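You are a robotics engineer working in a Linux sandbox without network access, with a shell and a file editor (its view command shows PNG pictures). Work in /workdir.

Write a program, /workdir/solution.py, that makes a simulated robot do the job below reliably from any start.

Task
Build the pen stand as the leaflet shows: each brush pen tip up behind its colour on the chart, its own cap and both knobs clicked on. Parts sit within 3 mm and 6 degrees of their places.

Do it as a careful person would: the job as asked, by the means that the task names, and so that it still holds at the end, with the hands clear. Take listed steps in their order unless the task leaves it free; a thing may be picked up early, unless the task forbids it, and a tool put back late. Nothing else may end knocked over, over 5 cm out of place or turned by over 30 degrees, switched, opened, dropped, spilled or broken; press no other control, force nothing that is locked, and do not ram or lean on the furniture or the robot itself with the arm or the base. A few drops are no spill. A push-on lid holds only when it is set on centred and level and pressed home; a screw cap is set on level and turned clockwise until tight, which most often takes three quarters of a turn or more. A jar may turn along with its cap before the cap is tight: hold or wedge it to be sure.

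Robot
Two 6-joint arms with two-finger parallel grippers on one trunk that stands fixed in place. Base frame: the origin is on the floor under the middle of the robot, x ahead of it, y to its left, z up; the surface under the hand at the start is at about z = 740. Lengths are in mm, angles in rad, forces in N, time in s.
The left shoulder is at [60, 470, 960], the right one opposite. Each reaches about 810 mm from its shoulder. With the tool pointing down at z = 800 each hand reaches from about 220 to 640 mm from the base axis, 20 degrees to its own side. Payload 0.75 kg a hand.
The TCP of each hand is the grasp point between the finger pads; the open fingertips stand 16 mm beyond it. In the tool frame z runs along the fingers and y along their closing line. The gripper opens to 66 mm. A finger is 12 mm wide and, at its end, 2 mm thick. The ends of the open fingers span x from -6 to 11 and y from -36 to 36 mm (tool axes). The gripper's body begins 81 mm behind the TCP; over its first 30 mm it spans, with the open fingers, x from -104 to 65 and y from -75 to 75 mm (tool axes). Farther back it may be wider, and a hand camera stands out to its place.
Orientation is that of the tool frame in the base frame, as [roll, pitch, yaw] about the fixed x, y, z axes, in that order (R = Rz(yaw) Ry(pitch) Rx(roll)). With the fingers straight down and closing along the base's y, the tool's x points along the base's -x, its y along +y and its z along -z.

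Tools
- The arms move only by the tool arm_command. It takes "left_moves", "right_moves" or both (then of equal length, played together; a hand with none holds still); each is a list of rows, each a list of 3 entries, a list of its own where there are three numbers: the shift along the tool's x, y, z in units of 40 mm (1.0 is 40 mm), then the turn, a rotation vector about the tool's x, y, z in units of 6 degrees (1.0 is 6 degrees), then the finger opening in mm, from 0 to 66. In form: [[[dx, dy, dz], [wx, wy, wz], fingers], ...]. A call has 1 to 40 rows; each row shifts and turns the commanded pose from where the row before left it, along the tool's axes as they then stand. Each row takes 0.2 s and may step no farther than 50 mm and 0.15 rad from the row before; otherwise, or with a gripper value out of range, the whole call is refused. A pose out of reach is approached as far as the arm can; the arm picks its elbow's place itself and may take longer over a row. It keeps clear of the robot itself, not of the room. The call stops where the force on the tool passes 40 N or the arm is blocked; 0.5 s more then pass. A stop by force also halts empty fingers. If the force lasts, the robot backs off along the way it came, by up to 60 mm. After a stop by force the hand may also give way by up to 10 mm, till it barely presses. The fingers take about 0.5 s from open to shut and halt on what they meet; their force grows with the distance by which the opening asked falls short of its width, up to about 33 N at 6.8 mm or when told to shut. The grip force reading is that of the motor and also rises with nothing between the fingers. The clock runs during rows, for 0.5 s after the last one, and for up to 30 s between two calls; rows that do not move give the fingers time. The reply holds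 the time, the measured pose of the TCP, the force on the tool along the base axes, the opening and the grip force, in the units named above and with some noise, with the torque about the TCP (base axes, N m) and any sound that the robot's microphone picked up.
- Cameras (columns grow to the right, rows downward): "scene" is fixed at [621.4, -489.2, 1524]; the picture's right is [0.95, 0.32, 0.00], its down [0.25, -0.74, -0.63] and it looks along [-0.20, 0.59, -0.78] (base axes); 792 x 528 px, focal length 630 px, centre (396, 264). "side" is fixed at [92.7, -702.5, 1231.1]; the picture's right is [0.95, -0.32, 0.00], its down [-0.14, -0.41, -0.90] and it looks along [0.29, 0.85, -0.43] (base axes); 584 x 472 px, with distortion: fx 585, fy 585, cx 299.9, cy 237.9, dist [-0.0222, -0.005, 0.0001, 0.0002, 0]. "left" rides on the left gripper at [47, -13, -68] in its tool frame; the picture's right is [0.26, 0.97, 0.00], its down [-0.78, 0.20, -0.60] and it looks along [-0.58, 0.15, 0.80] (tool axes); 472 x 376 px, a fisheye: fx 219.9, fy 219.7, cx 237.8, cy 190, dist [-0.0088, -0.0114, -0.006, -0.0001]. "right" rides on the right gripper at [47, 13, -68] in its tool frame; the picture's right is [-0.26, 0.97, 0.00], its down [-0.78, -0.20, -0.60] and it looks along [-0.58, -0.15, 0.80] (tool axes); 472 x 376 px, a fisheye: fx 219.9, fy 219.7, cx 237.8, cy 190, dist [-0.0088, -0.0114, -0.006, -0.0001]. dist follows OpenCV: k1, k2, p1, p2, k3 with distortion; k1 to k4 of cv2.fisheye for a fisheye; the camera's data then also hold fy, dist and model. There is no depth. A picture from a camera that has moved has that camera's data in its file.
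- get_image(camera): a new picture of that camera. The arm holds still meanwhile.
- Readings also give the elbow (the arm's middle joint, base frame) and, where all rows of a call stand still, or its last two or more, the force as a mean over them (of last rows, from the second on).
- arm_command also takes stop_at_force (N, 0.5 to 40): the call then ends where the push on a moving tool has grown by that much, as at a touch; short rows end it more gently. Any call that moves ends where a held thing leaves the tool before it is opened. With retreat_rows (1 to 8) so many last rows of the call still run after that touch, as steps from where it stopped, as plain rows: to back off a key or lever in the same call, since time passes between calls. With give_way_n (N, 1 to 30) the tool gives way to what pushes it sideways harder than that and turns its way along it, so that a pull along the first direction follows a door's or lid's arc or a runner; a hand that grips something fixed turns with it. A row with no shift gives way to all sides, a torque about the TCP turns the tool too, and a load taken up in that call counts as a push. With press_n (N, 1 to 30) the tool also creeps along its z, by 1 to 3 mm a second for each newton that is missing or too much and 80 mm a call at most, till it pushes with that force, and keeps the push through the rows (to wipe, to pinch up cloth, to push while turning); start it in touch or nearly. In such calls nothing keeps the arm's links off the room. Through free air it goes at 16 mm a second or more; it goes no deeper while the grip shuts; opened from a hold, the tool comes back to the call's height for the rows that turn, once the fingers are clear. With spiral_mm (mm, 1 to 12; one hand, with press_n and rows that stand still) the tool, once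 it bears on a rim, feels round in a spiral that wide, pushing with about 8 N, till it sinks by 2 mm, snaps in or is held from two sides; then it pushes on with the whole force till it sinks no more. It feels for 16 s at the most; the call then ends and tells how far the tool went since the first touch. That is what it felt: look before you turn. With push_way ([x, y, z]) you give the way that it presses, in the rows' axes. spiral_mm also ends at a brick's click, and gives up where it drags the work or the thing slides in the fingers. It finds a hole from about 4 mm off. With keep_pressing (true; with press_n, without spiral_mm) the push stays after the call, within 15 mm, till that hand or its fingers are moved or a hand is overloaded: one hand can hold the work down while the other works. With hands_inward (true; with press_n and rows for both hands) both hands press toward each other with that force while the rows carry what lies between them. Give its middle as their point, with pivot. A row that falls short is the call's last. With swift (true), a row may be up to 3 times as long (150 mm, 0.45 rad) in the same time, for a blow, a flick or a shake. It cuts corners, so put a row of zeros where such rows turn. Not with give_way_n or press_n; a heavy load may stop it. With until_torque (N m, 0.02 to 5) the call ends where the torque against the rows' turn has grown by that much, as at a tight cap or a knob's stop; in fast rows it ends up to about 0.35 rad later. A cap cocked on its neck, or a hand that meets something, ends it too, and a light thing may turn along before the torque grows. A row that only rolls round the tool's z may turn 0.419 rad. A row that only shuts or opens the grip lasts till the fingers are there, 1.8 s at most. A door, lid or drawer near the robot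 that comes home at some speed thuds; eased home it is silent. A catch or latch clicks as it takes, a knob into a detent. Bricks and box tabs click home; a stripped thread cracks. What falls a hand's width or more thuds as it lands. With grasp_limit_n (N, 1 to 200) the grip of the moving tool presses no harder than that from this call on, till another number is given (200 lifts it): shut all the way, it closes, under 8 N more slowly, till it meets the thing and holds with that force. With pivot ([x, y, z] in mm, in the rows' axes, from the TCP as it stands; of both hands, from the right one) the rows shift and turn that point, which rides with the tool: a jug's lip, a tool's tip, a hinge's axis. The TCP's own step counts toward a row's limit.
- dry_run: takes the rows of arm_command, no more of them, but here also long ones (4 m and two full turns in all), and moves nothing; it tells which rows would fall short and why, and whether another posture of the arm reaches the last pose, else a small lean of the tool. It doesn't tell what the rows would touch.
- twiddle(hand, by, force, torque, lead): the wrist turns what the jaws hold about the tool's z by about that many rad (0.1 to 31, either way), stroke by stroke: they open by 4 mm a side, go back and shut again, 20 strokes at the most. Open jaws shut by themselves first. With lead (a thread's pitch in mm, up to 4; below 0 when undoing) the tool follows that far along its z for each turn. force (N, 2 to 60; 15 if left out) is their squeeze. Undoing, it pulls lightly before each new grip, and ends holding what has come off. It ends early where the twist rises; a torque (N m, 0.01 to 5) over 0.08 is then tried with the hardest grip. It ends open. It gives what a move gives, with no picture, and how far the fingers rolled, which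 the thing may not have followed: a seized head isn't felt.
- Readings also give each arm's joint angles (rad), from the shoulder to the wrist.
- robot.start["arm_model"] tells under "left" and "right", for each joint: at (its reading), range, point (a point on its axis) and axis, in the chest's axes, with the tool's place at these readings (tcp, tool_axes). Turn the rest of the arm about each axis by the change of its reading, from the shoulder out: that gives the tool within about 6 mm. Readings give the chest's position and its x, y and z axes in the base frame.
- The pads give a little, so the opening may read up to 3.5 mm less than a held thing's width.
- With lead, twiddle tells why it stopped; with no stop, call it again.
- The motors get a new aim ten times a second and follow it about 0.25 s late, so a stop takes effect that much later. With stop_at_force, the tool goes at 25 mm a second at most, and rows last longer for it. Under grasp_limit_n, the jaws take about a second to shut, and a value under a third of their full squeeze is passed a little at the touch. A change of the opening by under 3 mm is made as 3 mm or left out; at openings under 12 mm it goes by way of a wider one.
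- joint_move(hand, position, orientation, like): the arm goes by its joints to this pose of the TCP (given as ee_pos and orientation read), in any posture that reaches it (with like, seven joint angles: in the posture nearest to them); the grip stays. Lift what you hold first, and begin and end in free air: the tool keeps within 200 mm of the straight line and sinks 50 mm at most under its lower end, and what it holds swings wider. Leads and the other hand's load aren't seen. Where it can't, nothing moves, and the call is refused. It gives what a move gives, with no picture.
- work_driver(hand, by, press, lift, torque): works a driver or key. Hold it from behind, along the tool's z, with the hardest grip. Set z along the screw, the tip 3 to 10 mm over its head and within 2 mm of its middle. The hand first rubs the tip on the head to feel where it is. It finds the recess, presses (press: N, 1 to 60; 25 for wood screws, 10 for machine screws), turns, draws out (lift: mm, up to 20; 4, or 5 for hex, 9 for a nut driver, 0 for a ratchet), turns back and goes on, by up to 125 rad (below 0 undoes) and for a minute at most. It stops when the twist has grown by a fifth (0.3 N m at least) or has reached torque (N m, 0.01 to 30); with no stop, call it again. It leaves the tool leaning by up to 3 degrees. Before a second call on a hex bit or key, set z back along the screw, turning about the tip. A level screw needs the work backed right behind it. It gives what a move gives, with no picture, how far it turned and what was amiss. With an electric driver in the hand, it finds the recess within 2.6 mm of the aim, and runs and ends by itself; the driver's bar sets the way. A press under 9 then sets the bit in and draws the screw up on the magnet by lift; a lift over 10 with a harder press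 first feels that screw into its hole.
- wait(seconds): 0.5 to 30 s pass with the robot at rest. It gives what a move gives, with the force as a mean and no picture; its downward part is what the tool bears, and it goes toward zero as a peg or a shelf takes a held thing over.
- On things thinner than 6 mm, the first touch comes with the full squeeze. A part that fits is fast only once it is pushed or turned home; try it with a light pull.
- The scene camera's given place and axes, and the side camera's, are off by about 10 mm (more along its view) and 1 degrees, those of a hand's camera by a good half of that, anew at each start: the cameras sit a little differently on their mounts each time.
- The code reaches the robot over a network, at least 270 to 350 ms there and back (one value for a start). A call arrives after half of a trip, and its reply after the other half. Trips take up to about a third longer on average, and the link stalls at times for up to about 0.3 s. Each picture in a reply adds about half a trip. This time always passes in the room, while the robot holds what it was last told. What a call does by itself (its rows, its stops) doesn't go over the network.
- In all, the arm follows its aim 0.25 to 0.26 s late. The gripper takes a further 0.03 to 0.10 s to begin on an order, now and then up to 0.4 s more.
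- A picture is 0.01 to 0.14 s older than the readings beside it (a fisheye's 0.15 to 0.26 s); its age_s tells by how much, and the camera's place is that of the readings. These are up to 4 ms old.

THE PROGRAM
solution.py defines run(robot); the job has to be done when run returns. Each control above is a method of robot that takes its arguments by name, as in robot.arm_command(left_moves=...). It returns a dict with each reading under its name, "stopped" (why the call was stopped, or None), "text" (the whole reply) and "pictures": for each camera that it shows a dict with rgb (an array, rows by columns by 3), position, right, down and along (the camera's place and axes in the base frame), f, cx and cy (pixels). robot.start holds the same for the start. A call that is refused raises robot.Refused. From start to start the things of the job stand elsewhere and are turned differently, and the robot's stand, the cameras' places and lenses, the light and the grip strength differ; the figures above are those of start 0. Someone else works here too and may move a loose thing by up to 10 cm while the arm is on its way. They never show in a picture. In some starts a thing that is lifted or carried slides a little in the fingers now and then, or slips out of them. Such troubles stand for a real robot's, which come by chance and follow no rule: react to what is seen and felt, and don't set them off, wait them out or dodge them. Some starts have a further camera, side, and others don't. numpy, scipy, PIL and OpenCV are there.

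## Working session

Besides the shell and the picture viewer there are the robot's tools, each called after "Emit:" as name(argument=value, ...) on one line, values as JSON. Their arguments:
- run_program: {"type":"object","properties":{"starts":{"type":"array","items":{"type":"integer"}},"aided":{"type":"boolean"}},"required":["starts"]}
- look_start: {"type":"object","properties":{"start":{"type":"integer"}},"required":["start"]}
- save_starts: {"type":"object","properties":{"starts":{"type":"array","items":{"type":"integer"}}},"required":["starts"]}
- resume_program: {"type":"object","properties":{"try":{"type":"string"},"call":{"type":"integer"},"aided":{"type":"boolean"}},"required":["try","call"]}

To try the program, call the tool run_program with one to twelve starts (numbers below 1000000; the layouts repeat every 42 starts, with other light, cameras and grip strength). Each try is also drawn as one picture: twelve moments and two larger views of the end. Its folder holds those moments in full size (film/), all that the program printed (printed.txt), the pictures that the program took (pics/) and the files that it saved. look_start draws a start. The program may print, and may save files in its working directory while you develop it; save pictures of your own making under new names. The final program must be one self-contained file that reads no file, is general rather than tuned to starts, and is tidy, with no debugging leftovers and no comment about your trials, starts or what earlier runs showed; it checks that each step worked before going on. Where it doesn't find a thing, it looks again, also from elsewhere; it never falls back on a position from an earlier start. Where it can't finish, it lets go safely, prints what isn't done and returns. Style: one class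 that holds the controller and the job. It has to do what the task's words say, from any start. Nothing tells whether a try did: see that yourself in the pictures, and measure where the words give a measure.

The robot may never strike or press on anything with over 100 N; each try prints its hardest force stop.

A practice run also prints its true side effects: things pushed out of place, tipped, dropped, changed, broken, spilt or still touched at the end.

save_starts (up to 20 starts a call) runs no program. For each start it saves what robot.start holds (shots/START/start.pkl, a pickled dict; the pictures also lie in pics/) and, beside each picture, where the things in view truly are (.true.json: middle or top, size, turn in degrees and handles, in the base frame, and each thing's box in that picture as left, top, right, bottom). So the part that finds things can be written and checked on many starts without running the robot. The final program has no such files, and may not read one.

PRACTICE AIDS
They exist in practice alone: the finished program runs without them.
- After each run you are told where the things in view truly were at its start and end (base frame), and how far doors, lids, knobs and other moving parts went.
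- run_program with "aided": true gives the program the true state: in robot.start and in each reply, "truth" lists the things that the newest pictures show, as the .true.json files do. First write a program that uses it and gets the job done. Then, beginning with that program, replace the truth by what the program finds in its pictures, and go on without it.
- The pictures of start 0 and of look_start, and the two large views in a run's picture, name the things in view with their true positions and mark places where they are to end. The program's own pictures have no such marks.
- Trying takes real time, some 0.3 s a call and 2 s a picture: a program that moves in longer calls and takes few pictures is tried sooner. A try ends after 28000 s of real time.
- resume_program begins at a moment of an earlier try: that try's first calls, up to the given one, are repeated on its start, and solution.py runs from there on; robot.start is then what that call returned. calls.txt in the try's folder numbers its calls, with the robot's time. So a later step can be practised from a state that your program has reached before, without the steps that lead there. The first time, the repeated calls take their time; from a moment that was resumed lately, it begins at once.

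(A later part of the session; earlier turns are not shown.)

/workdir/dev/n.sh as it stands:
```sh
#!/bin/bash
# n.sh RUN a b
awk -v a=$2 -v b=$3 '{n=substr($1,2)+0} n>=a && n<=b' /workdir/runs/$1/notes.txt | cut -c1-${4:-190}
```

Emit:
run_program(starts=[27,14,24,6], aided=true)

```text
start 27: the program ran to its end; ended at 1169 s after 625 calls; force stops 0; side effects: none; picture: runs/022_start27/film.png
truly, at the start (base frame, mm): pen stand foot middle [462.0, 62.0, 752.0], turned -89.0 degrees; pillar middle [557.0, 8.0, 776.0], turned 56.0 degrees; pillar middle [500.0, -156.0, 776.0], turned -175.0 degrees; pen deck middle [363.0, -146.0, 756.0], turned -95.0 degrees; colour chart middle [559.0, 221.0, 765.0], turned -93.0 degrees; red brush pen middle [305.0, 132.0, 759.0], turned -85.0 degrees; orange brush pen middle [296.0, 240.0, 759.0], turned -85.0 degrees; yellow brush pen middle [312.0, 59.0, 759.0], turned -85.0 degrees; green brush pen middle [299.0, 204.0, 759.0], turned -85.0 degrees; blue brush pen middle [293.0, 274.0, 759.0], turned -85.0 degrees; purple brush pen middle [309.0, 95.0, 759.0], turned -85.0 degrees; pink brush pen middle [302.0, 167.0, 759.0], turned -85.0 degrees; pillar knob middle [488.0, -225.0, 765.0], turned -85.0 degrees; pillar knob middle [494.0, -285.0, 765.0], turned -85.0 degrees; red brush pen cap middle [250.0, -84.0, 768.0], turned -83.0 degrees; orange brush pen cap middle [265.0, -203.0, 768.0], turned -83.0 degrees
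truly, at the end (base frame, mm): pen stand foot middle [462.0, 62.0, 752.0], turned -89.0 degrees; pillar middle [468.0, 192.0, 787.0], turned 131.0 degrees; pillar middle [473.0, -68.0, 787.0], turned -169.0 degrees; pen deck middle [470.0, 62.0, 808.0], turned -89.0 degrees; colour chart middle [437.0, 61.0, 770.0], turned -89.0 degrees; red brush pen middle [468.0, 158.0, 818.0], turned 173.0 degrees; orange brush pen middle [470.0, 126.0, 819.0], turned -78.0 degrees; yellow brush pen middle [469.0, 94.0, 818.0], turned -49.0 degrees; green brush pen middle [471.0, 62.0, 818.0], turned -62.0 degrees; blue brush pen middle [472.0, 30.0, 819.0], turned -62.0 degrees; purple brush pen middle [472.0, -2.0, 819.0], turned -78.0 degrees; pink brush pen middle [473.0, -34.0, 818.0], turned -78.0 degrees; pillar knob middle [468.0, 192.0, 821.0], turned 25.0 degrees; pillar knob middle [473.0, -68.0, 821.0], turned -66.0 degrees; red brush pen cap middle [468.0, 158.0, 878.0], turned -53.0 degrees; orange brush pen cap middle [470.0, 126.0, 878.0], turned -108.0 degrees
301 the left hand does not get to the yellow pen
451 the red cap is not where it should be
516 the orange cap is not where it should be
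531 the left hand does not get to the orange cap
617 the green cap is not where it should be
624 no grip takes the green cap to its place
625 no grip takes the green cap to its place
625 no grip takes the green cap to its place
625 no grip takes the green cap to its place
625 no grip takes the green cap to its place
625 no grip takes the green cap to its place
625 no grip takes the green cap to its place
625 no grip takes the green cap to its place
Traceback (most recent call last):
  File "/workdir/dev/core.py", line 1791, in build
    self.install(part, place)
    ~~~~~~~~~~~~^^^^^^^^^^^^^
  File "/workdir/dev/exp.py", line 51, in install
    super().install(part,place); s.log('=== done',part.name,round(s.reading['time']))
    ~~~~~~~~~~~~~~~^^^^^^^^^^^^
  File "/workdir/dev/core.py", line 1774, in install
    raise Trouble(f"the {part.name} is not in its place")
core.Trouble: the green cap is not in its place
calls 625 real 1080 robot 921

start 14: the program ran to its end; ended at 1041 s after 579 calls; force stops 1, the hardest at 40 N; side effects: none; picture: runs/022_start14/film.png
truly, at the start (base frame, mm): pen stand foot middle [460.0, 50.0, 752.0], turned -86.0 degrees; pillar middle [586.0, -296.0, 776.0], turned 69.0 degrees; pillar middle [620.0, -235.0, 776.0], turned 2.0 degrees; pen deck middle [354.0, -121.0, 756.0], turned -92.0 degrees; colour chart middle [587.0, 294.0, 765.0], turned -82.0 degrees; red brush pen middle [300.0, 176.0, 759.0], turned -95.0 degrees; orange brush pen middle [309.0, 284.0, 759.0], turned -95.0 degrees; yellow brush pen middle [293.0, 104.0, 759.0], turned -95.0 degrees; green brush pen middle [306.0, 248.0, 759.0], turned -95.0 degrees; blue brush pen middle [312.0, 319.0, 759.0], turned -95.0 degrees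; purple brush pen middle [296.0, 139.0, 759.0], turned -95.0 degrees; pink brush pen middle [303.0, 211.0, 759.0], turned -95.0 degrees; pillar knob middle [454.0, -157.0, 765.0], turned -82.0 degrees; pillar knob middle [462.0, -217.0, 765.0], turned -82.0 degrees; red brush pen cap middle [258.0, -114.0, 768.0], turned -86.0 degrees; orange brush pen cap middle [282.0, -229.0, 758.0], turned 173.0 degrees
truly, at the end (base frame, mm): pen stand foot middle [460.0, 50.0, 752.0], turned -86.0 degrees; pillar middle [477.0, -79.0, 787.0], turned 107.0 degrees; pillar middle [459.0, 180.0, 787.0], turned 93.0 degrees; pen deck middle [468.0, 50.0, 808.0], turned -86.0 degrees; colour chart middle [434.0, 48.0, 770.0], turned -86.0 degrees; red brush pen middle [462.0, 146.0, 818.0], turned -177.0 degrees; orange brush pen middle [464.0, 114.0, 818.0], turned -53.0 degrees; yellow brush pen middle [466.0, 82.0, 818.0], turned -51.0 degrees; green brush pen middle [468.0, 50.0, 818.0], turned -51.0 degrees; blue brush pen middle [470.0, 18.0, 818.0], turned -78.0 degrees; purple brush pen middle [473.0, -14.0, 818.0], turned -77.0 degrees; pink brush pen middle [474.0, -45.0, 818.0], turned -75.0 degrees; pillar knob middle [459.0, 180.0, 821.0], turned -19.0 degrees; pillar knob middle [477.0, -79.0, 821.0], turned -59.0 degrees; red brush pen cap middle [258.0, -114.0, 768.0], turned -86.0 degrees; orange brush pen cap middle [282.0, -229.0, 758.0], turned 173.0 degrees
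498 the right hand does not get to the red cap
505 the right hand does not get to the red cap
512 the right hand does not get to the red cap
519 the right hand does not get to the red cap
526 the right hand was stopped in row 3 (right hand): the force on the tool passed its limit at 40 N (the readings are from after the stop); the commanded pose is now the measured one
531 the red cap is not where it should be
540 the red cap is not where it should be
550 the red cap is not where it should be
561 the red cap is not where it should be
572 the red cap is not where it should be
Traceback (most recent call last):
  File "/workdir/dev/core.py", line 1791, in build
    self.install(part, place)
    ~~~~~~~~~~~~^^^^^^^^^^^^^
  File "/workdir/dev/exp.py", line 51, in install
    super().install(part,place); s.log('=== done',part.name,round(s.reading['time']))
    ~~~~~~~~~~~~~~~^^^^^^^^^^^^
  File "/workdir/dev/core.py", line 1774, in install
    raise Trouble(f"the {part.name} is not in its place")
core.Trouble: the red cap is not in its place
calls 579 real 882 robot 745

start 24: the program ran to its end; ended at 1319 s after 576 calls; force stops 0; side effects: none; picture: runs/022_start24/film.png
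truly, at the start (base frame, mm): pen stand foot middle [561.0, 92.0, 752.0], turned -94.0 degrees; pillar middle [453.0, -312.0, 776.0], turned -96.0 degrees; pillar middle [640.0, 87.0, 776.0], turned -150.0 degrees; pen deck middle [462.0, -89.0, 756.0], turned -89.0 degrees; colour chart middle [662.0, 269.0, 765.0], turned -91.0 degrees; red brush pen middle [415.0, 176.0, 759.0], turned -100.0 degrees; orange brush pen middle [434.0, 282.0, 759.0], turned -100.0 degrees; yellow brush pen middle [401.0, 104.0, 759.0], turned -100.0 degrees; green brush pen middle [428.0, 247.0, 759.0], turned -100.0 degrees; blue brush pen middle [440.0, 317.0, 759.0], turned -100.0 degrees; purple brush pen middle [408.0, 140.0, 759.0], turned -100.0 degrees; pink brush pen middle [421.0, 210.0, 759.0], turned -100.0 degrees; pillar knob middle [596.0, -143.0, 765.0], turned -120.0 degrees; pillar knob middle [566.0, -195.0, 765.0], turned -120.0 degrees; red brush pen cap middle [381.0, -74.0, 768.0], turned -89.0 degrees; orange brush pen cap middle [383.0, -194.0, 768.0], turned -89.0 degrees
truly, at the end (base frame, mm): pen stand foot middle [562.0, 92.0, 752.0], turned -95.0 degrees; pillar middle [560.0, -39.0, 787.0], turned -151.0 degrees; pillar middle [580.0, 220.0, 787.0], turned 142.0 degrees; pen deck middle [570.0, 90.0, 808.0], turned -95.0 degrees; colour chart middle [536.0, 94.0, 770.0], turned -95.0 degrees; red brush pen middle [401.0, 46.0, 747.0], turned -90.0 degrees; orange brush pen middle [434.0, 282.0, 759.0], turned -100.0 degrees; yellow brush pen middle [401.0, 104.0, 759.0], turned -100.0 degrees; green brush pen middle [428.0, 247.0, 759.0], turned -100.0 degrees; blue brush pen middle [440.0, 317.0, 759.0], turned -100.0 degrees; purple brush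 pen middle [408.0, 140.0, 759.0], turned -100.0 degrees; pink brush pen middle [421.0, 210.0, 759.0], turned -100.0 degrees; pillar knob middle [580.0, 220.0, 821.0], turned -63.0 degrees; pillar knob middle [560.0, -39.0, 821.0], turned -63.0 degrees; red brush pen cap middle [381.0, -74.0, 768.0], turned -89.0 degrees; orange brush pen cap middle [383.0, -194.0, 768.0], turned -89.0 degrees
297 the red pen does not go in
349 the red pen does not go in
395 the red pen does not go in
469 the red pen does not go in
514 the red pen does not go in
565 the red pen does not go in
Traceback (most recent call last):
  File "/workdir/dev/core.py", line 1791, in build
    self.install(part, place)
    ~~~~~~~~~~~~^^^^^^^^^^^^^
  File "/workdir/dev/exp.py", line 51, in install
    super().install(part,place); s.log('=== done',part.name,round(s.reading['time']))
    ~~~~~~~~~~~~~~~^^^^^^^^^^^^
  File "/workdir/dev/core.py", line 1774, in install
    raise Trouble(f"the {part.name} is not in its place")
core.Trouble: the red pen is not in its place
calls 576 real 1471 robot 1366

start 6: the program ran to its end; ended at 160 s after 87 calls; force stops 0; side effects: none; picture: runs/022_start6/film.png
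truly, at the start (base frame, mm): pen stand foot middle [517.0, -38.0, 752.0], turned -95.0 degrees; pillar middle [396.0, -317.0, 776.0], turned 65.0 degrees; pillar middle [297.0, -382.0, 776.0], turned 144.0 degrees; pen deck middle [411.0, -131.0, 756.0], turned -88.0 degrees; colour chart middle [615.0, 169.0, 765.0], turned -87.0 degrees; red brush pen middle [347.0, 156.0, 759.0], turned -84.0 degrees; orange brush pen middle [336.0, 264.0, 759.0], turned -84.0 degrees; yellow brush pen middle [354.0, 84.0, 759.0], turned -84.0 degrees; green brush pen middle [340.0, 228.0, 759.0], turned -84.0 degrees; blue brush pen middle [333.0, 298.0, 759.0], turned -84.0 degrees; purple brush pen middle [350.0, 119.0, 759.0], turned -84.0 degrees; pink brush pen middle [343.0, 191.0, 759.0], turned -84.0 degrees; pillar knob middle [569.0, -242.0, 765.0], turned -105.0 degrees; pillar knob middle [554.0, -300.0, 765.0], turned -105.0 degrees; red brush pen cap middle [303.0, -105.0, 768.0], turned -82.0 degrees; orange brush pen cap middle [320.0, -224.0, 768.0], turned -82.0 degrees
truly, at the end (base frame, mm): pen stand foot middle [517.0, -38.0, 752.0], turned -95.0 degrees; pillar middle [396.0, -317.0, 776.0], turned 65.0 degrees; pillar middle [297.0, -382.0, 776.0], turned 144.0 degrees; pen deck middle [411.0, -131.0, 756.0], turned -88.0 degrees; colour chart middle [615.0, 169.0, 765.0], turned -87.0 degrees; red brush pen middle [347.0, 156.0, 759.0], turned -84.0 degrees; orange brush pen middle [336.0, 264.0, 759.0], turned -84.0 degrees; yellow brush pen middle [354.0, 84.0, 759.0], turned -84.0 degrees; green brush pen middle [340.0, 228.0, 759.0], turned -84.0 degrees; blue brush pen middle [333.0, 298.0, 759.0], turned -84.0 degrees; purple brush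 pen middle [350.0, 119.0, 759.0], turned -84.0 degrees; pink brush pen middle [343.0, 191.0, 759.0], turned -84.0 degrees; pillar knob middle [569.0, -242.0, 765.0], turned -105.0 degrees; pillar knob middle [554.0, -300.0, 765.0], turned -105.0 degrees; red brush pen cap middle [303.0, -105.0, 768.0], turned -82.0 degrees; orange brush pen cap middle [320.0, -224.0, 768.0], turned -82.0 degrees
Traceback (most recent call last):
  File "/workdir/dev/core.py", line 1789, in build
    self.explore()
    ~~~~~~~~~~~~^^
  File "/workdir/dev/core.py", line 1723, in explore
    self.locate(part, [pose[:2, 3] for _, pose in self.candidates(part.shape, views, 3)])
    ~~~~~~~~~~~^^^^^^^^^^^^^^^^^^^^^^^^^^^^^^^^^^^^^^^^^^^^^^^^^^^^^^^^^^^^^^^^^^^^^^^^^^
  File "/workdir/dev/core.py", line 1693, in locate
    raise Trouble(f"the {part.name} is not to be seen")
core.Trouble: the orange pen is not to be seen
calls 87 real 127 robot 87
```

```bash
cd /workdir; dev/n.sh 022_start27 436 625 170 | grep -v "^\[6[2-9]" | head -150
```

```text
[436]   down [0.5 0.8 56.8 0.5 0.0 -0.0] F [-3.3 6.8 2.2]
[437]   down [1.9 0.8 17.2 0.2 -0.5 0.2] F [0.8 -1.0 1.7]
[438]   down [0.7 2.0 12.0 0.5 -0.1 0.3] F [-1.2 3.9 0.5]
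[439]   down [0.1 1.8 7.5 0.6 0.0 0.0] F [-1.0 0.8 2.4]
[440]   down [0.5 1.8 4.5 0.5 -0.1 0.0] F [-1.0 0.1 2.6]
[441]   down [0.2 1.8 0.1 0.3 -0.0 0.2] F [-3.1 5.5 1.8]
[442]   down [1.0 1.3 -1.0 0.7 -0.1 -0.1] F [-5.8 10.1 5.4]
[447]  look l foot 0.82 pink pen 0.87 true [473, -35, 818] t0 est [473.4 -32.6 819.5]
[447] seated pink pen True [-0.2 -0.0 0.4] [-0.1 0.3 0.0] False
[447] === done pink pen 853
[447] plan red cap take  left grip 64.00 [-4.3 0.0 28.9] lean 29.64 q [-25.0 21.0 138.0 64.0 33.0 8.0] gape 16 cost 1.21
[451]  look l red cap 0.53 true [250, -84, 768] t0 est [360.5 489.8 758.6]
[451] TROUBLE the red cap is not where it should be
[483] plan red cap take  left grip 15.00 [0.9 0.0 30.4] lean 14.43 q [71.0 50.0 67.0 1.0 49.0 -5.0] gape 16 cost 0.48
[485]  look l red cap 0.88 true [250, -84, 768] t0 est [250.8 -83.8 767.7]
[487]  look l red cap 0.76 true [250, -84, 768] t0 est [250.9 -84.0 767.4]
[493]  track l [0.85, 0.8, 0.73, 0.71] [0.1 0.4 0.7 -0.1 -0.1 -0.0] doubt 1.52 w 15.50 true [250, -84, 804] t0 est [251.3 -83.6 804.2]
[493] plan red cap put GOAL left grip 14.90 [0.8 -0.4 29.7] lean 14.81 q [36.0 27.0 86.0 3.0 53.0 -9.0] gape 16 cost 0.45
[495]  track l 1.00 1.00 [0.84, 0.77, 0.7, 0.62] [0.0 0.4 0.8 -0.2 -0.1 -0.0] doubt 0.64 w 15.50 true [462, 158, 935] t1 est [464.5 159.1 932.5]
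[497]  track l 1.00 0.99 [0.75, 0.7, 0.64, 0.56] [0.0 0.4 0.8 -0.2 -0.1 -0.0] doubt 0.56 w 15.50 true [463, 161, 917] t0 est [466.3 162.9 914.5]
[501]   above [0.1 -0.8 -0.2 -0.0 -0.1 -0.0] F [0.4 -0.5 -0.5]
[502]   down [-1.9 -0.4 11.2 -0.2 0.1 -0.3] F [0.3 -0.3 2.1]
[503]   down [-0.7 0.7 7.3 0.2 0.0 0.0] F [-3.9 3.3 0.8]
[504]   down [-1.8 -0.5 1.6 -0.2 0.1 -0.3] F [-1.2 1.3 1.6]
[505]   down [0.6 -0.8 -1.2 -0.2 -0.3 -0.0] F [-0.4 -0.8 1.5]
[506]   down [0.5 -1.3 -3.5 -0.4 -0.3 -0.2] F [1.9 -2.2 6.6]
[507]   down [0.8 -1.5 -3.2 -0.4 -0.3 -0.2] F [-0.2 0.7 3.7]
[508]    TEXT ['heard: snap']
[509]   down [0.2 -1.1 -4.3 -0.6 -0.3 -0.0] F [4.3 -2.1 2.1]
[514]  look l foot 1.0 red cap 0.77 true [468, 157, 878] t0 est [470.5 158.7 874.7]
[514] seated red cap True [0.8 -0.5 -5.6] [-0.7 0.7 -0.0] True
[514] === done red cap 972
[514] plan orange cap take  left grip 38.00 [-4.2 0.0 39.4] lean 38.02 q [76.0 66.0 42.0 -16.0 36.0 26.0] gape 16 cost 1.74
[516]  look l orange cap 0.51 true [265, -203, 768] t0 est [267.2 -205.8 758.0]
[516] TROUBLE the orange cap is not where it should be
[523] plan orange cap take  left grip 38.00 [-1.7 0.0 30.3] lean 38.41 q [76.0 65.0 44.0 -18.0 35.0 27.0] gape 16 cost 1.52
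[526]  look l orange cap 0.9 true [265, -203, 768] t0 est [266.6 -202.5 768.0]
[528]  look l orange cap 0.68 true [265, -203, 768] t0 est [266.4 -202.5 768.3]
[531] TROUBLE the left hand does not get to the orange cap
[532] plan orange cap take  left grip 38.00 [-1.7 0.0 36.3] lean 38.13 q [73.0 63.0 46.0 2.0 33.0 -4.0] gape 16 cost 1.33
[534]  look l orange cap 0.89 true [265, -203, 768] t0 est [266.3 -202.7 768.2]
[536]  look l orange cap 0.74 true [265, -203, 768] t0 est [266.3 -203.0 768.3]
[540]  track l [0.86, 0.81, 0.76] [0.5 0.0 2.5 -0.4 -0.5 -0.0] doubt 1.68 w 15.20 true [267, -203, 802] t1 est [268.2 -202.0 802.9]
[540] plan orange cap put GOAL left grip 37.51 [-1.9 -0.2 33.8] lean 37.61 q [28.0 29.0 89.0 43.0 51.0 -86.0] gape 16 cost 0.91
[542]  track l 1.00 0.62 [0.81, 0.81, 0.74, 0.63] [0.2 -0.0 2.7 -0.4 -0.5 -0.0] doubt 1.06 w 15.20 true [466, 127, 933] t1 est [467.9 127.6 932.4]
[544]  track l 1.00 0.59 [0.81, 0.76, 0.69, 0.63] [0.2 -0.1 2.8 -0.4 -0.5 -0.0] doubt 1.01 w 15.20 true [467, 126, 917] t1 est [468.1 127.1 916.8]
[547]   above [-0.2 -0.4 -0.2 -0.1 0.1 -0.1] F [-5.2 2.2 0.1]
[548]   down [-1.4 -0.2 10.3 -0.1 -0.0 -0.1] F [0.3 0.5 2.3]
[549]   down [-0.4 -0.7 6.9 -0.2 0.1 0.1] F [-3.1 2.1 1.3]
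[550]   down [-1.2 0.8 2.2 0.0 -0.2 -0.2] F [-0.1 0.3 1.6]
[551]   down [-0.5 -0.2 -1.5 -0.2 -0.0 0.1] F [-4.3 1.4 2.0]
[552]   down [1.2 -1.9 -1.7 -0.7 -0.5 0.1] F [0.0 0.0 4.6]
[553]    TEXT ['heard: snap']
[554]   down [0.4 -2.6 -2.8 -1.3 -0.3 0.5] F [2.3 -0.5 0.2]
[559]  look l foot 1.0 orange cap 0.86 true [469, 126, 878] t0 est [469.2 128.8 877.3]
[559] seated orange cap True [-0.3 -0.6 -3.0] [0.3 -0.6 -0.0] True
[559] === done orange cap 1052
[559] plan yellow cap take  left grip 0.00 [2.5 0.0 30.0] lean 0.29 q [69.0 46.0 75.0 0.0 59.0 -6.0] gape 16 cost 0.44
[561]  look l yellow cap 0.99 
[563]  look l yellow cap 0.69 
[567]  track l [0.78, 0.72, 0.63] [-1.6 0.7 9.8 0.7 0.3 -0.0] doubt 1.60 w 15.20 
[567] plan yellow cap put GOAL left grip 0.76 [4.0 -0.4 20.3] lean 1.00 q [42.0 47.0 50.0 1.0 83.0 -17.0] gape 16 cost 0.60
[569]  track l 1.00 0.95 [0.84, 0.8, 0.72, 0.64] [-1.6 0.8 9.7 0.6 0.4 0.0] doubt 0.68 w 15.20 
[571]  track l 1.00 0.91 [0.81, 0.76, 0.71, 0.63] [-1.5 0.8 9.5 0.5 0.4 0.0] doubt 0.58 w 15.20 
[573]   above [-0.6 0.5 -1.2 -0.1 0.2 0.0] F [-5.1 4.2 -0.5]
[574]   down [-0.6 0.9 13.1 0.0 -0.1 -0.0] F [1.2 -0.8 1.7]
[575]   down [-0.7 0.8 11.2 0.1 -0.0 -0.0] F [-3.9 3.2 0.0]
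[576]   down [-0.2 0.0 8.7 -0.1 -0.1 -0.1] F [1.6 -0.8 1.5]
[577]   down [0.0 -0.1 6.8 -0.1 -0.2 -0.0] F [1.4 -1.2 1.5]
[578]   down [0.4 -0.3 5.0 -0.2 -0.2 -0.0] F [0.7 -0.2 1.7]
[579]   down [0.6 -0.7 3.5 -0.2 -0.2 -0.1] F [0.6 -1.0 1.2]
[580]   down [0.7 -1.0 1.8 -0.2 -0.2 -0.1] F [-0.3 0.2 1.3]
[581]   down [0.6 -1.0 0.3 -0.2 -0.2 0.2] F [0.3 0.9 1.5]
[582]   down [1.1 -0.9 -1.1 -0.2 -0.2 0.2] F [0.2 0.1 1.4]
[583]    TEXT ['heard: snap']
[584]   down [0.5 0.4 -4.4 0.3 -0.2 0.2] F [3.5 -2.4 -0.6]
[589]  look l foot 1.0 yellow cap 0.87 
[589] seated yellow cap True [-0.2 -0.3 -10.1] [-1.8 3.3 -0.0] True
[589] === done yellow cap 1100
[589] plan green cap take  right grip 38.00 [-1.7 0.0 30.3] lean 37.93 q [27.0 29.0 118.0 37.0 61.0 -149.0] gape 16 cost 1.32
[592]  look r green cap 0.9 
[594]  look r green cap 0.92 
[599]  track r [0.71, 0.65, 0.59, 0.5] [-0.1 -0.1 0.9 -0.0 0.2 0.0] doubt 1.79 w 15.20 
[599] plan green cap put GOAL right grip 38.25 [-1.7 0.1 29.4] lean 38.04 q [50.0 47.0 57.0 11.0 39.0 -17.0] gape 16 cost 0.87
[601]  track r 1.00 1.00 [0.64, 0.62, 0.55, 0.42] [-0.0 -0.0 0.8 0.1 0.2 -0.0] doubt 0.76 w 15.50 
[603]  track r 1.00 1.00 [0.7, 0.65, 0.58, 0.51] [0.1 0.0 0.7 0.2 0.2 -0.0] doubt 0.67 w 15.20 
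[606]   above [-0.2 0.3 0.1 0.1 0.1 0.2] F [1.4 2.8 0.6]
[607]   down [-0.1 -0.0 5.7 -0.2 0.3 0.2] F [0.2 1.4 1.6]
[608]   down [1.1 0.1 3.4 0.0 -0.1 0.0] F [1.6 1.4 0.4]
[609]   down [1.5 0.2 -1.8 0.2 -0.2 -0.2] F [-4.1 -5.6 4.0]
[610]   down [2.5 1.6 -1.9 0.4 -0.4 -0.3] F [0.0 0.5 6.5]
[611]    TEXT ['heard: snap']
[612]   down [2.1 2.4 -0.9 0.3 -0.1 -0.4] F [-5.0 -6.4 -1.0]
[617]  look r foot 0.95 green cap 0.54 
[617] seated green cap False [0.0 0.0 0.0] [0.0 0.0 -0.0] True
[617] TROUBLE the green cap is not where it should be
```

View /workdir/runs/022_start27/film.png

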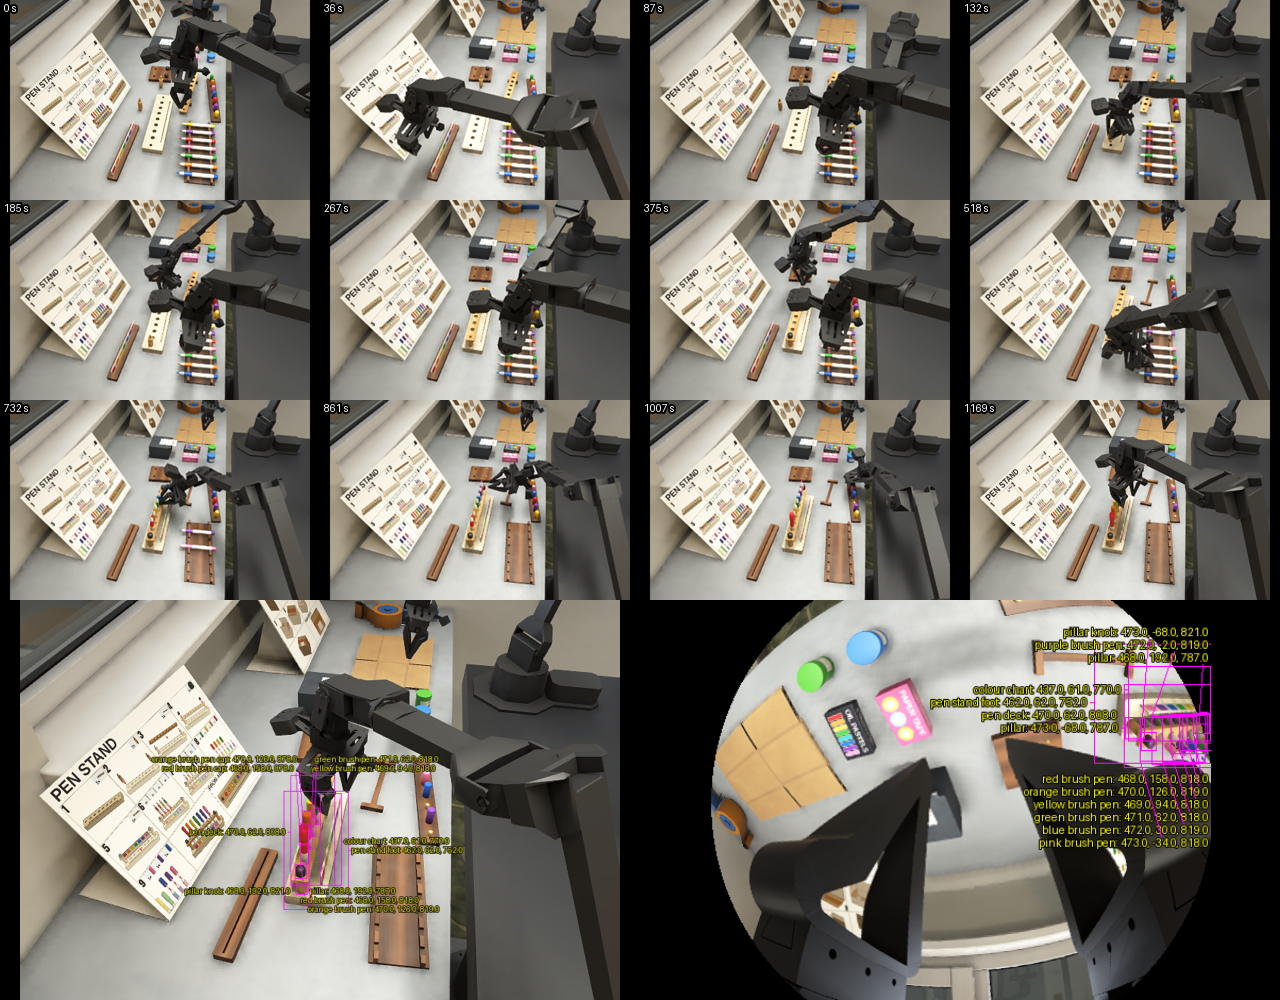

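```bash
cd /workdir; dev/n.sh 022_start14 488 540 190; echo; dev/n.sh 022_start24 235 300 170
```

```text
[491]  look l foot 0.79 pink pen 0.89 true [474, -45, 818] t0 est [470.2 -49.8 818.1]
[491] seated pink pen True [0.1 0.6 -0.7] [-0.1 0.1 0.0] False
[491] === done pink pen 896
[491] plan red cap take  right grip 48.00 [-2.8 0.0 29.9] lean 41.88 q [26.0 32.0 124.0 -46.0 56.0 -26.0] gape 16 cost 0.84
[494]  look r red cap 0.67 true [258, -114, 768] t0 est [357.3 -466.4 759.4]
[496]  look r red cap 0.64 true [258, -114, 768] t0 est [357.3 -466.2 759.6]
[498] TROUBLE the right hand does not get to the red cap
[499] plan red cap take  right grip 48.00 [-2.8 0.0 29.9] lean 41.73 q [26.0 32.0 122.0 -43.0 58.0 -26.0] gape 16 cost 0.81
[501]  look r red cap 0.66 true [258, -114, 768] t0 est [358.3 -467.2 759.6]
[503]  look r red cap 0.58 true [258, -114, 768] t0 est [358.1 -466.9 759.9]
[505] TROUBLE the right hand does not get to the red cap
[506] plan red cap take  right grip 48.00 [-2.8 0.0 29.9] lean 41.75 q [25.0 32.0 122.0 -43.0 58.0 -27.0] gape 16 cost 0.80
[508]  look r red cap 0.61 true [258, -114, 768] t0 est [358.7 -467.7 759.8]
[510]  look r red cap 0.56 true [258, -114, 768] t0 est [358.6 -467.4 760.0]
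[512] TROUBLE the right hand does not get to the red cap
[513] plan red cap take  right grip 48.00 [-2.8 0.0 29.9] lean 41.79 q [25.0 32.0 122.0 -43.0 58.0 -27.0] gape 16 cost 0.80
[515]  look r red cap 0.65 true [258, -114, 768] t0 est [359.4 -468.8 760.0]
[517]  look r red cap 0.6 true [258, -114, 768] t0 est [359.3 -468.5 760.3]
[519] TROUBLE the right hand does not get to the red cap
[520] plan red cap take  right grip 48.00 [-2.8 0.0 29.9] lean 41.74 q [25.0 32.0 122.0 -43.0 58.0 -27.0] gape 16 cost 0.80
[522]  look r red cap 0.62 true [258, -114, 768] t0 est [359.9 -469.8 760.3]
[524]  look r red cap 0.59 true [258, -114, 768] t0 est [359.8 -469.4 760.6]
[526]    TEXT ['stopped in row 3 (right hand): the force on the tool passed its limit at 40 N (the reading']
[526] TROUBLE the right hand was stopped in row 3 (right hand): the force on the tool passed its limit at 40 N (the readings are from after the stop); the commanded pose is now the measured 
[527] plan red cap take  right grip 48.00 [-2.8 0.0 29.9] lean 41.76 q [25.0 32.0 122.0 -43.0 58.0 -27.0] gape 16 cost 0.79
[529]  look r red cap 0.64 true [258, -114, 768] t0 est [360.3 -470.1 760.6]
[531]  look r red cap 0.54 true [258, -114, 768] t0 est [360.3 -470.1 760.6]
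[531] TROUBLE the red cap is not where it should be
[538] plan red cap take  right grip 64.00 [-7.9 0.0 30.6] lean 25.84 q [-20.0 23.0 130.0 39.0 42.0 42.0] gape 16 cost 0.73
[540]  look r red cap 0.49 true [258, -114, 768] t0 est [360.2 -474.2 758.8]
[540] TROUBLE the red cap is not where it should be

[235]   down [-0.3 3.8 5.5 -0.5 -0.4 -0.3] F [6.6 -4.2 -3.7]
[240]  look l foot 0.94 chart 0.79 true [535, 94, 770] t0 est [536.3 96.4 763.7]
[240] seated chart True [-0.1 0.3 -7.6] [-1.3 1.2 0.3] False
[240] === done chart 455
[240] plan red pen take  left grip 78.00 [-10.2 0.0 79.7] lean 12.23 q [37.0 45.0 78.0 6.0 68.0 24.0] gape 16 cost 0.52
[243]  look l red pen 0.86 true [415, 176, 759] t90 est [413.9 178.8 757.1]
[245]  look l red pen 0.82 true [415, 176, 759] t90 est [414.0 178.8 757.1]
[250]  track l [0.88] [-1.4 0.4 -0.2 0.1 1.1 -0.0] doubt 1.30 w 12.40 true [415, 175, 796] t90 est [414.9 177.5 794.9]
[250] plan red pen put GOAL left grip 79.14 [-10.5 -0.3 79.8] lean 79.16 q [48.0 56.0 78.0 -93.0 71.0 133.0] gape 16 cost 2.12
[252]  track l 0.00 0.00 [0.74, 0.68, 0.62, 0.54] [-1.1 0.3 -0.3 0.1 1.0 -0.0] doubt 1.42 w 12.40 true [574, 187, 908] t2 est [574.6 191.0 909.7]
[254]  track l 0.00 0.00 [0.76, 0.7, 0.64, 0.53] [-0.9 0.3 -0.3 0.1 0.8 -0.0] doubt 1.41 w 12.40 true [575, 187, 891] t2 est [575.3 190.7 892.0]
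[256]  track r 1.00 0.94 [0.77, 0.8, 0.73, 0.65] [2.6 0.4 -1.1 0.1 0.3 -0.0] doubt 0.78 w 12.40 true [575, 187, 891] t2 est [577.7 194.4 891.7]
[259]   above [-0.2 0.2 0.6 0.0 -0.1 -0.1] F [0.4 -1.2 2.4]
[260]   down [-0.3 0.0 61.7 -0.0 0.0 -0.0] F [-2.8 3.6 2.1]
[261]   down [1.1 -0.7 61.5 0.3 -0.3 -0.2] F [-4.0 4.4 5.1]
[262]    TEXT ['the left tool went since the first touch: [-1.7, 0.0, -0.6]']
[263]  track l 0.00 1.00 [0.76, 0.7, 0.62, 0.54] [-4.3 0.4 -0.2 0.2 3.2 0.0] doubt 1.08 w 12.60 true [573, 180, 881] t2 est [574.4 184.4 881.6]
[263]   felt [-2.3 -6.3 61.7 -1.4 1.1 -0.5] F [-0.3 0.3 6.2]
[265]  track l 0.00 0.00 [0.75, 0.69, 0.63, 0.55] [-4.8 0.3 -0.1 0.1 3.6 0.0] doubt 1.17 w 12.60 true [570, 181, 881] t3 est [570.7 185.0 882.2]
[267]  track r 1.00 0.95 [0.73, 0.72, 0.63, 0.52] [-5.2 0.3 -0.1 0.1 3.9 0.0] doubt 0.66 w 12.60 true [570, 181, 881] t3 est [570.2 185.5 882.2]
[271]   above [-0.3 -0.9 -0.2 -0.1 0.2 0.0] F [0.0 0.3 -3.7]
[272]   down [0.5 -0.5 62.1 0.0 -0.2 -0.2] F [-0.6 -0.2 2.7]
[273]   down [0.3 -0.7 61.9 -0.1 -0.3 0.0] F [-3.8 3.8 6.6]
[274]    TEXT ['the left tool went since the first touch: [0.0, 0.1, -0.1]']
[275]  track l 0.00 0.00 [0.76, 0.72, 0.65, 0.56] [-5.9 0.4 0.2 0.2 4.5 0.0] doubt 1.49 w 12.60 true [575, 183, 880] t1 est [575.5 188.0 882.0]
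[275]   felt [-0.3 -0.9 62.1 -0.6 0.1 2.0] F [0.2 0.0 6.4]
[277]  track l 0.00 0.00 [0.74, 0.69, 0.63, 0.56] [-5.8 0.4 0.2 0.2 4.4 0.0] doubt 1.51 w 12.60 true [574, 184, 881] t1 est [574.3 188.3 883.0]
[279]  track r 0.95 0.92 [0.83, 0.83, 0.76, 0.68] [-5.2 0.5 -0.0 0.2 4.1 0.0] doubt 0.75 w 12.60 true [574, 184, 882] t1 est [574.4 189.7 882.4]
[281]   above [-0.9 -0.1 -4.7 0.0 0.6 -0.8] F [-3.5 3.6 2.8]
[282]   down [-0.2 -0.3 61.4 0.2 -0.2 -0.3] F [-4.7 3.8 7.2]
[283]    TEXT ['the left tool went since the first touch: [0.3, 0.6, -0.3]']
[284]  track l 0.00 0.00 [0.68, 0.65, 0.57, 0.5] [-6.6 0.6 0.3 0.3 5.1 -0.0] doubt 1.49 w 12.60 true [575, 182, 880] t0 est [576.2 186.8 881.5]
[284]   felt [-0.3 -1.4 61.5 -0.9 0.1 0.2] F [-0.2 0.3 6.5]
[286]  track l 0.00 0.00 [0.72, 0.65, 0.59, 0.52] [-6.6 0.6 0.4 0.4 5.1 -0.0] doubt 1.51 w 12.60 true [573, 181, 882] t1 est [573.6 186.2 883.1]
[288]  track r 1.00 0.94 [0.9] [-6.1 0.7 0.2 0.4 4.8 -0.0] doubt 0.74 w 12.60 true [573, 181, 882] t1 est [573.9 187.4 883.1]
[293]   above [-2.1 0.3 -2.0 0.4 0.2 -0.2] F [1.8 -2.3 -1.7]
[294]   down [-0.4 -1.9 61.7 0.0 0.0 -0.2] F [-4.2 3.7 4.2]
[295]   down [0.0 -2.1 61.6 0.0 -0.5 -0.4] F [-1.4 -0.2 5.1]
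[296]    TEXT ['the left tool went since the first touch: [-2.1, 0.0, -0.4]']
[297]  track l 0.00 0.00 [0.75, 0.7, 0.62, 0.55] [-6.8 0.6 0.5 0.4 5.3 -0.0] doubt 1.54 w 12.60 true [573, 180, 880] t1 est [573.6 184.8 881.6]
[297]   felt [-2.3 -1.5 61.6 0.4 -0.5 -0.4] F [-0.2 0.1 6.3]
[297] TROUBLE the red pen does not go in
[298] plan red pen put GOAL left grip 83.25 [-10.7 -0.1 78.6] lean 83.27 q [49.0 58.0 77.0 -96.0 74.0 135.0] gape 16 cost 2.54
```

```bash
cd /workdir; cat dev/looks.py dev/zoom.py dev/post.py dev/findtest.py dev/dbg.py; ls runs/022_start14/look_04[89]* runs/022_start14/look_05[0-3]*; ls runs | tr '\n' ' '
```

```text
import sys,glob,cv2; sys.path.insert(0,'/workdir'); import util
run=sys.argv[1]; fs=sorted(glob.glob(f'/workdir/runs/{run}/look_*.jpg'))
if len(sys.argv)>2:
    want=[int(a) for a in sys.argv[2].split(',')]; fs=[min(fs,key=lambda f:abs(int(f[-8:-4])-w)) for w in want]
n=int(sys.argv[3]) if len(sys.argv)>3 else 3
ims=[cv2.imread(f)[...,::-1] for f in fs]; k=min(1,1700/(n*ims[0].shape[1]))
util.grid('a',[cv2.resize(i,None,fx=k,fy=k,interpolation=cv2.INTER_AREA) for i in ims],n)
import sys; sys.path[:0]=['/workdir/dev']
from bias import *
def crop(ps,v,part,pose,k=5,pad=12,overlay=True):
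    e=ps.outline(v,part,pose); px,nr,_=imaged(v,e,pose); a=np.int32(np.maximum(px.min(0)-pad,0)); b=np.int32(px.max(0)+pad)
    im=cv2.resize(np.ascontiguousarray(v.lens['rgb'][a[1]:b[1],a[0]:b[0]]),None,fx=k,fy=k,interpolation=cv2.INTER_CUBIC)
    im=np.uint8(255*(im/255.)**0.7)
    if overlay:
        for p in px: cv2.circle(im,tuple(np.int32(np.round(((p-a+.5)*k-.5)*4))),4,(0,255,0),-1,cv2.LINE_AA,2)
    return im
if __name__=='__main__':
    ims=[]; k=int(sys.argv[2])
    for spec in sys.argv[3:]:
        run,ns=spec.split(':'); ns=[int(a) for a in ns.split(',')]
        for ps,n,hand,r in views(run):
            if n not in ns: continue
            v=ps.new_view(hand,r['pictures'][hand],r)
            part=min([p for p in ps.parts if p.name.endswith(sys.argv[1]) and p.local is not None],key=lambda p:norm((ps.pose(p)-v.pose)[:3,3]))
            pose,_=ps.relation(ps.arms[hand].camera,part)
            cov=np.diag(spread(2,3)**2); e=ps.outline(v,part,pose); st=rough_fit(v,e,pose,cov); e=ps.outline(v,part,pose@motion(st))
            st,_,sh=fine_fit(v,e,pose,cov,st); ims.append(crop(ps,v,part,pose@motion(st),k))
    util.grid('a',ims,min(len(ims),5))
import sys; sys.path[:0]=['/workdir/dev']
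from exp import *
def final(run):
    D=load(run); ps=Dev(Tap(Replay(D))); ps.shown=[]; ps.log=lambda *a:print(*map(f,a))
    S=pickle.load(open(f'/workdir/runs/{run}/snaps.pkl','rb')); S=S[max(S)]; k=ps.restore(S); ps.unflat(D['belief'])
    for h,a in ps.arms.items():
        a.width=a.opening=D['log'][-1][2].get(h+'_gripper_width') or D['log'][-2][2][h+'_gripper_width']
        for p in ps.parts:
            if p.parent is a.tool: a.holds=p; a.grip=p.shape.grips[0]
    return ps,*ps.todo[k]
import sys; sys.path[:0]=['/workdir/dev']
from tap import *
import glob
RUNS=sys.argv[1:] or [r.split('/')[-2] for r in sorted(glob.glob('/workdir/runs/*/cal.pkl'))]
NAME={'pen stand foot':'foot','pen deck':'deck','colour chart':'chart','pillar knob':'knob','pillar':'pillar'}
def nm(n): return NAME.get(n) or n.split()[0]+(' cap' if n.endswith('cap') else ' pen')
def setup(run):
    D=load(run); ps=PenStand(Replay(D)); views=ps.calibrate(); return D,ps,views
def mid(p,ps): c=p.shape.solid.cloud; return apply(ps.pose(p),(c.min(0)+c.max(0))/2)
if __name__=='__main__':
  for run in RUNS:
    D,ps,views=setup(run); tr=D['start']['truth']; tr=tr['things'] if isinstance(tr,dict) else tr
    g=mid(ps.foot,ps)-tr[0]['centre']; t=time.time(); out=[]
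    for p in [ps.deck,ps.chart,*ps.pens,*ps.pillars,*ps.knobs,*ps.caps]:
        ok=ps.find(p,views); R=sorted(ps.results,key=lambda r:-r[0]); T=[np.array(x['centre']) for x in tr if nm(x['name'])==p.name]
        e=min([norm(mid(p,ps)-g-c) for c in T],default=-1) if ok else 99
        lying='L' if ok and abs(ps.pose(p)[2,2])<.5 and 'pen' not in p.name else ''
        out.append(f"{p.name[:3]}{lying} {R[0][1]:.1f}+{R[0][2]:.1f}"+(f" !{e:.0f}" if e>3.5 else '') if R else p.name+' NONE')
    print(run[4:],round(time.time()-t),*out,sep='|')
    pickle.dump({p.name+str(i):ps.pose(p) for i,p in enumerate(ps.parts) if p.local is not None},open(f'/workdir/runs/{run}/found.pkl','wb'))
import sys; sys.path[:0]=['/workdir','/workdir/dev']
import util, pickle, time
from core import *
import core
np.set_printoptions(precision=2,suppress=True,linewidth=170)
def draw(ps,view,nodes,k=2,im=None):
    if im is None: im=cv2.resize(np.ascontiguousarray(view.lens['rgb']),None,fx=k,fy=k,interpolation=cv2.INTER_CUBIC)
    for n in nodes:
        if n.local is None: continue
        pose,_=ps.relation(ps.arms[view.hand].camera,n); e=ps.outline(view,n,pose)
        if e is None: continue
        px,nr,_=imaged(view,e,pose); o,st=edge_offsets(view,px,nr,e.materials,2)
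        for p,a,b in zip(px,o,st):
            cv2.circle(im,tuple(np.int32(np.round(((p+.5)*k-.5)*4))),4,(0,255,0) if b>4 and abs(a)<1 else (255,0,255),-1,cv2.LINE_AA,2)
    return im
def cal(ps):
    for h,a in ps.arms.items():
        sd=np.sqrt(np.diag(ps.cov))
        print(h,'off',np.degrees(a.offsets),'sd',np.degrees(sd[a.joints.at]),'cam',a.camera.local[:3,3],sd[a.camera.at][:3])
def yaw(T): return np.degrees(np.arctan2(T[1,0],T[0,0]))
runs/022_start14/look_0491.jpg
runs/022_start14/look_0494.jpg
runs/022_start14/look_0496.jpg
runs/022_start14/look_0501.jpg
runs/022_start14/look_0503.jpg
runs/022_start14/look_0508.jpg
runs/022_start14/look_0510.jpg
runs/022_start14/look_0515.jpg
runs/022_start14/look_0517.jpg
runs/022_start14/look_0522.jpg
runs/022_start14/look_0524.jpg
runs/022_start14/look_0529.jpg
runs/022_start14/look_0531.jpg
004_start0 005_start0 005_start42 006_start0 007_start0 008_start0 008_start11 008_start3 008_start9 009_start14 009_start19 009_start24 009_start27 009_start3 009_start30 009_start5 009_start9 010_start0 010_start14 010_start27 011_start0 011_start14 012_start14 012_start27 013_start0 014_start0 014_start14 014_start27 015_start27 016_start27 017_start19 017_start27 017_start5 018_start19 018_start24 018_start27 018_start5 019_start14 019_start24 019_start27 019_start9 020_start27 021_start14 021_start24 021_start27 022_start14 022_start24 022_start27 022_start6 
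```

```bash
cd /workdir; python3 dev/looks.py 022_start14 494,496 2; cp v/a.png v/b.png; python3 dev/looks.py 022_start24 254,256,267,279,288,297 3
```

```text
(no output)
```

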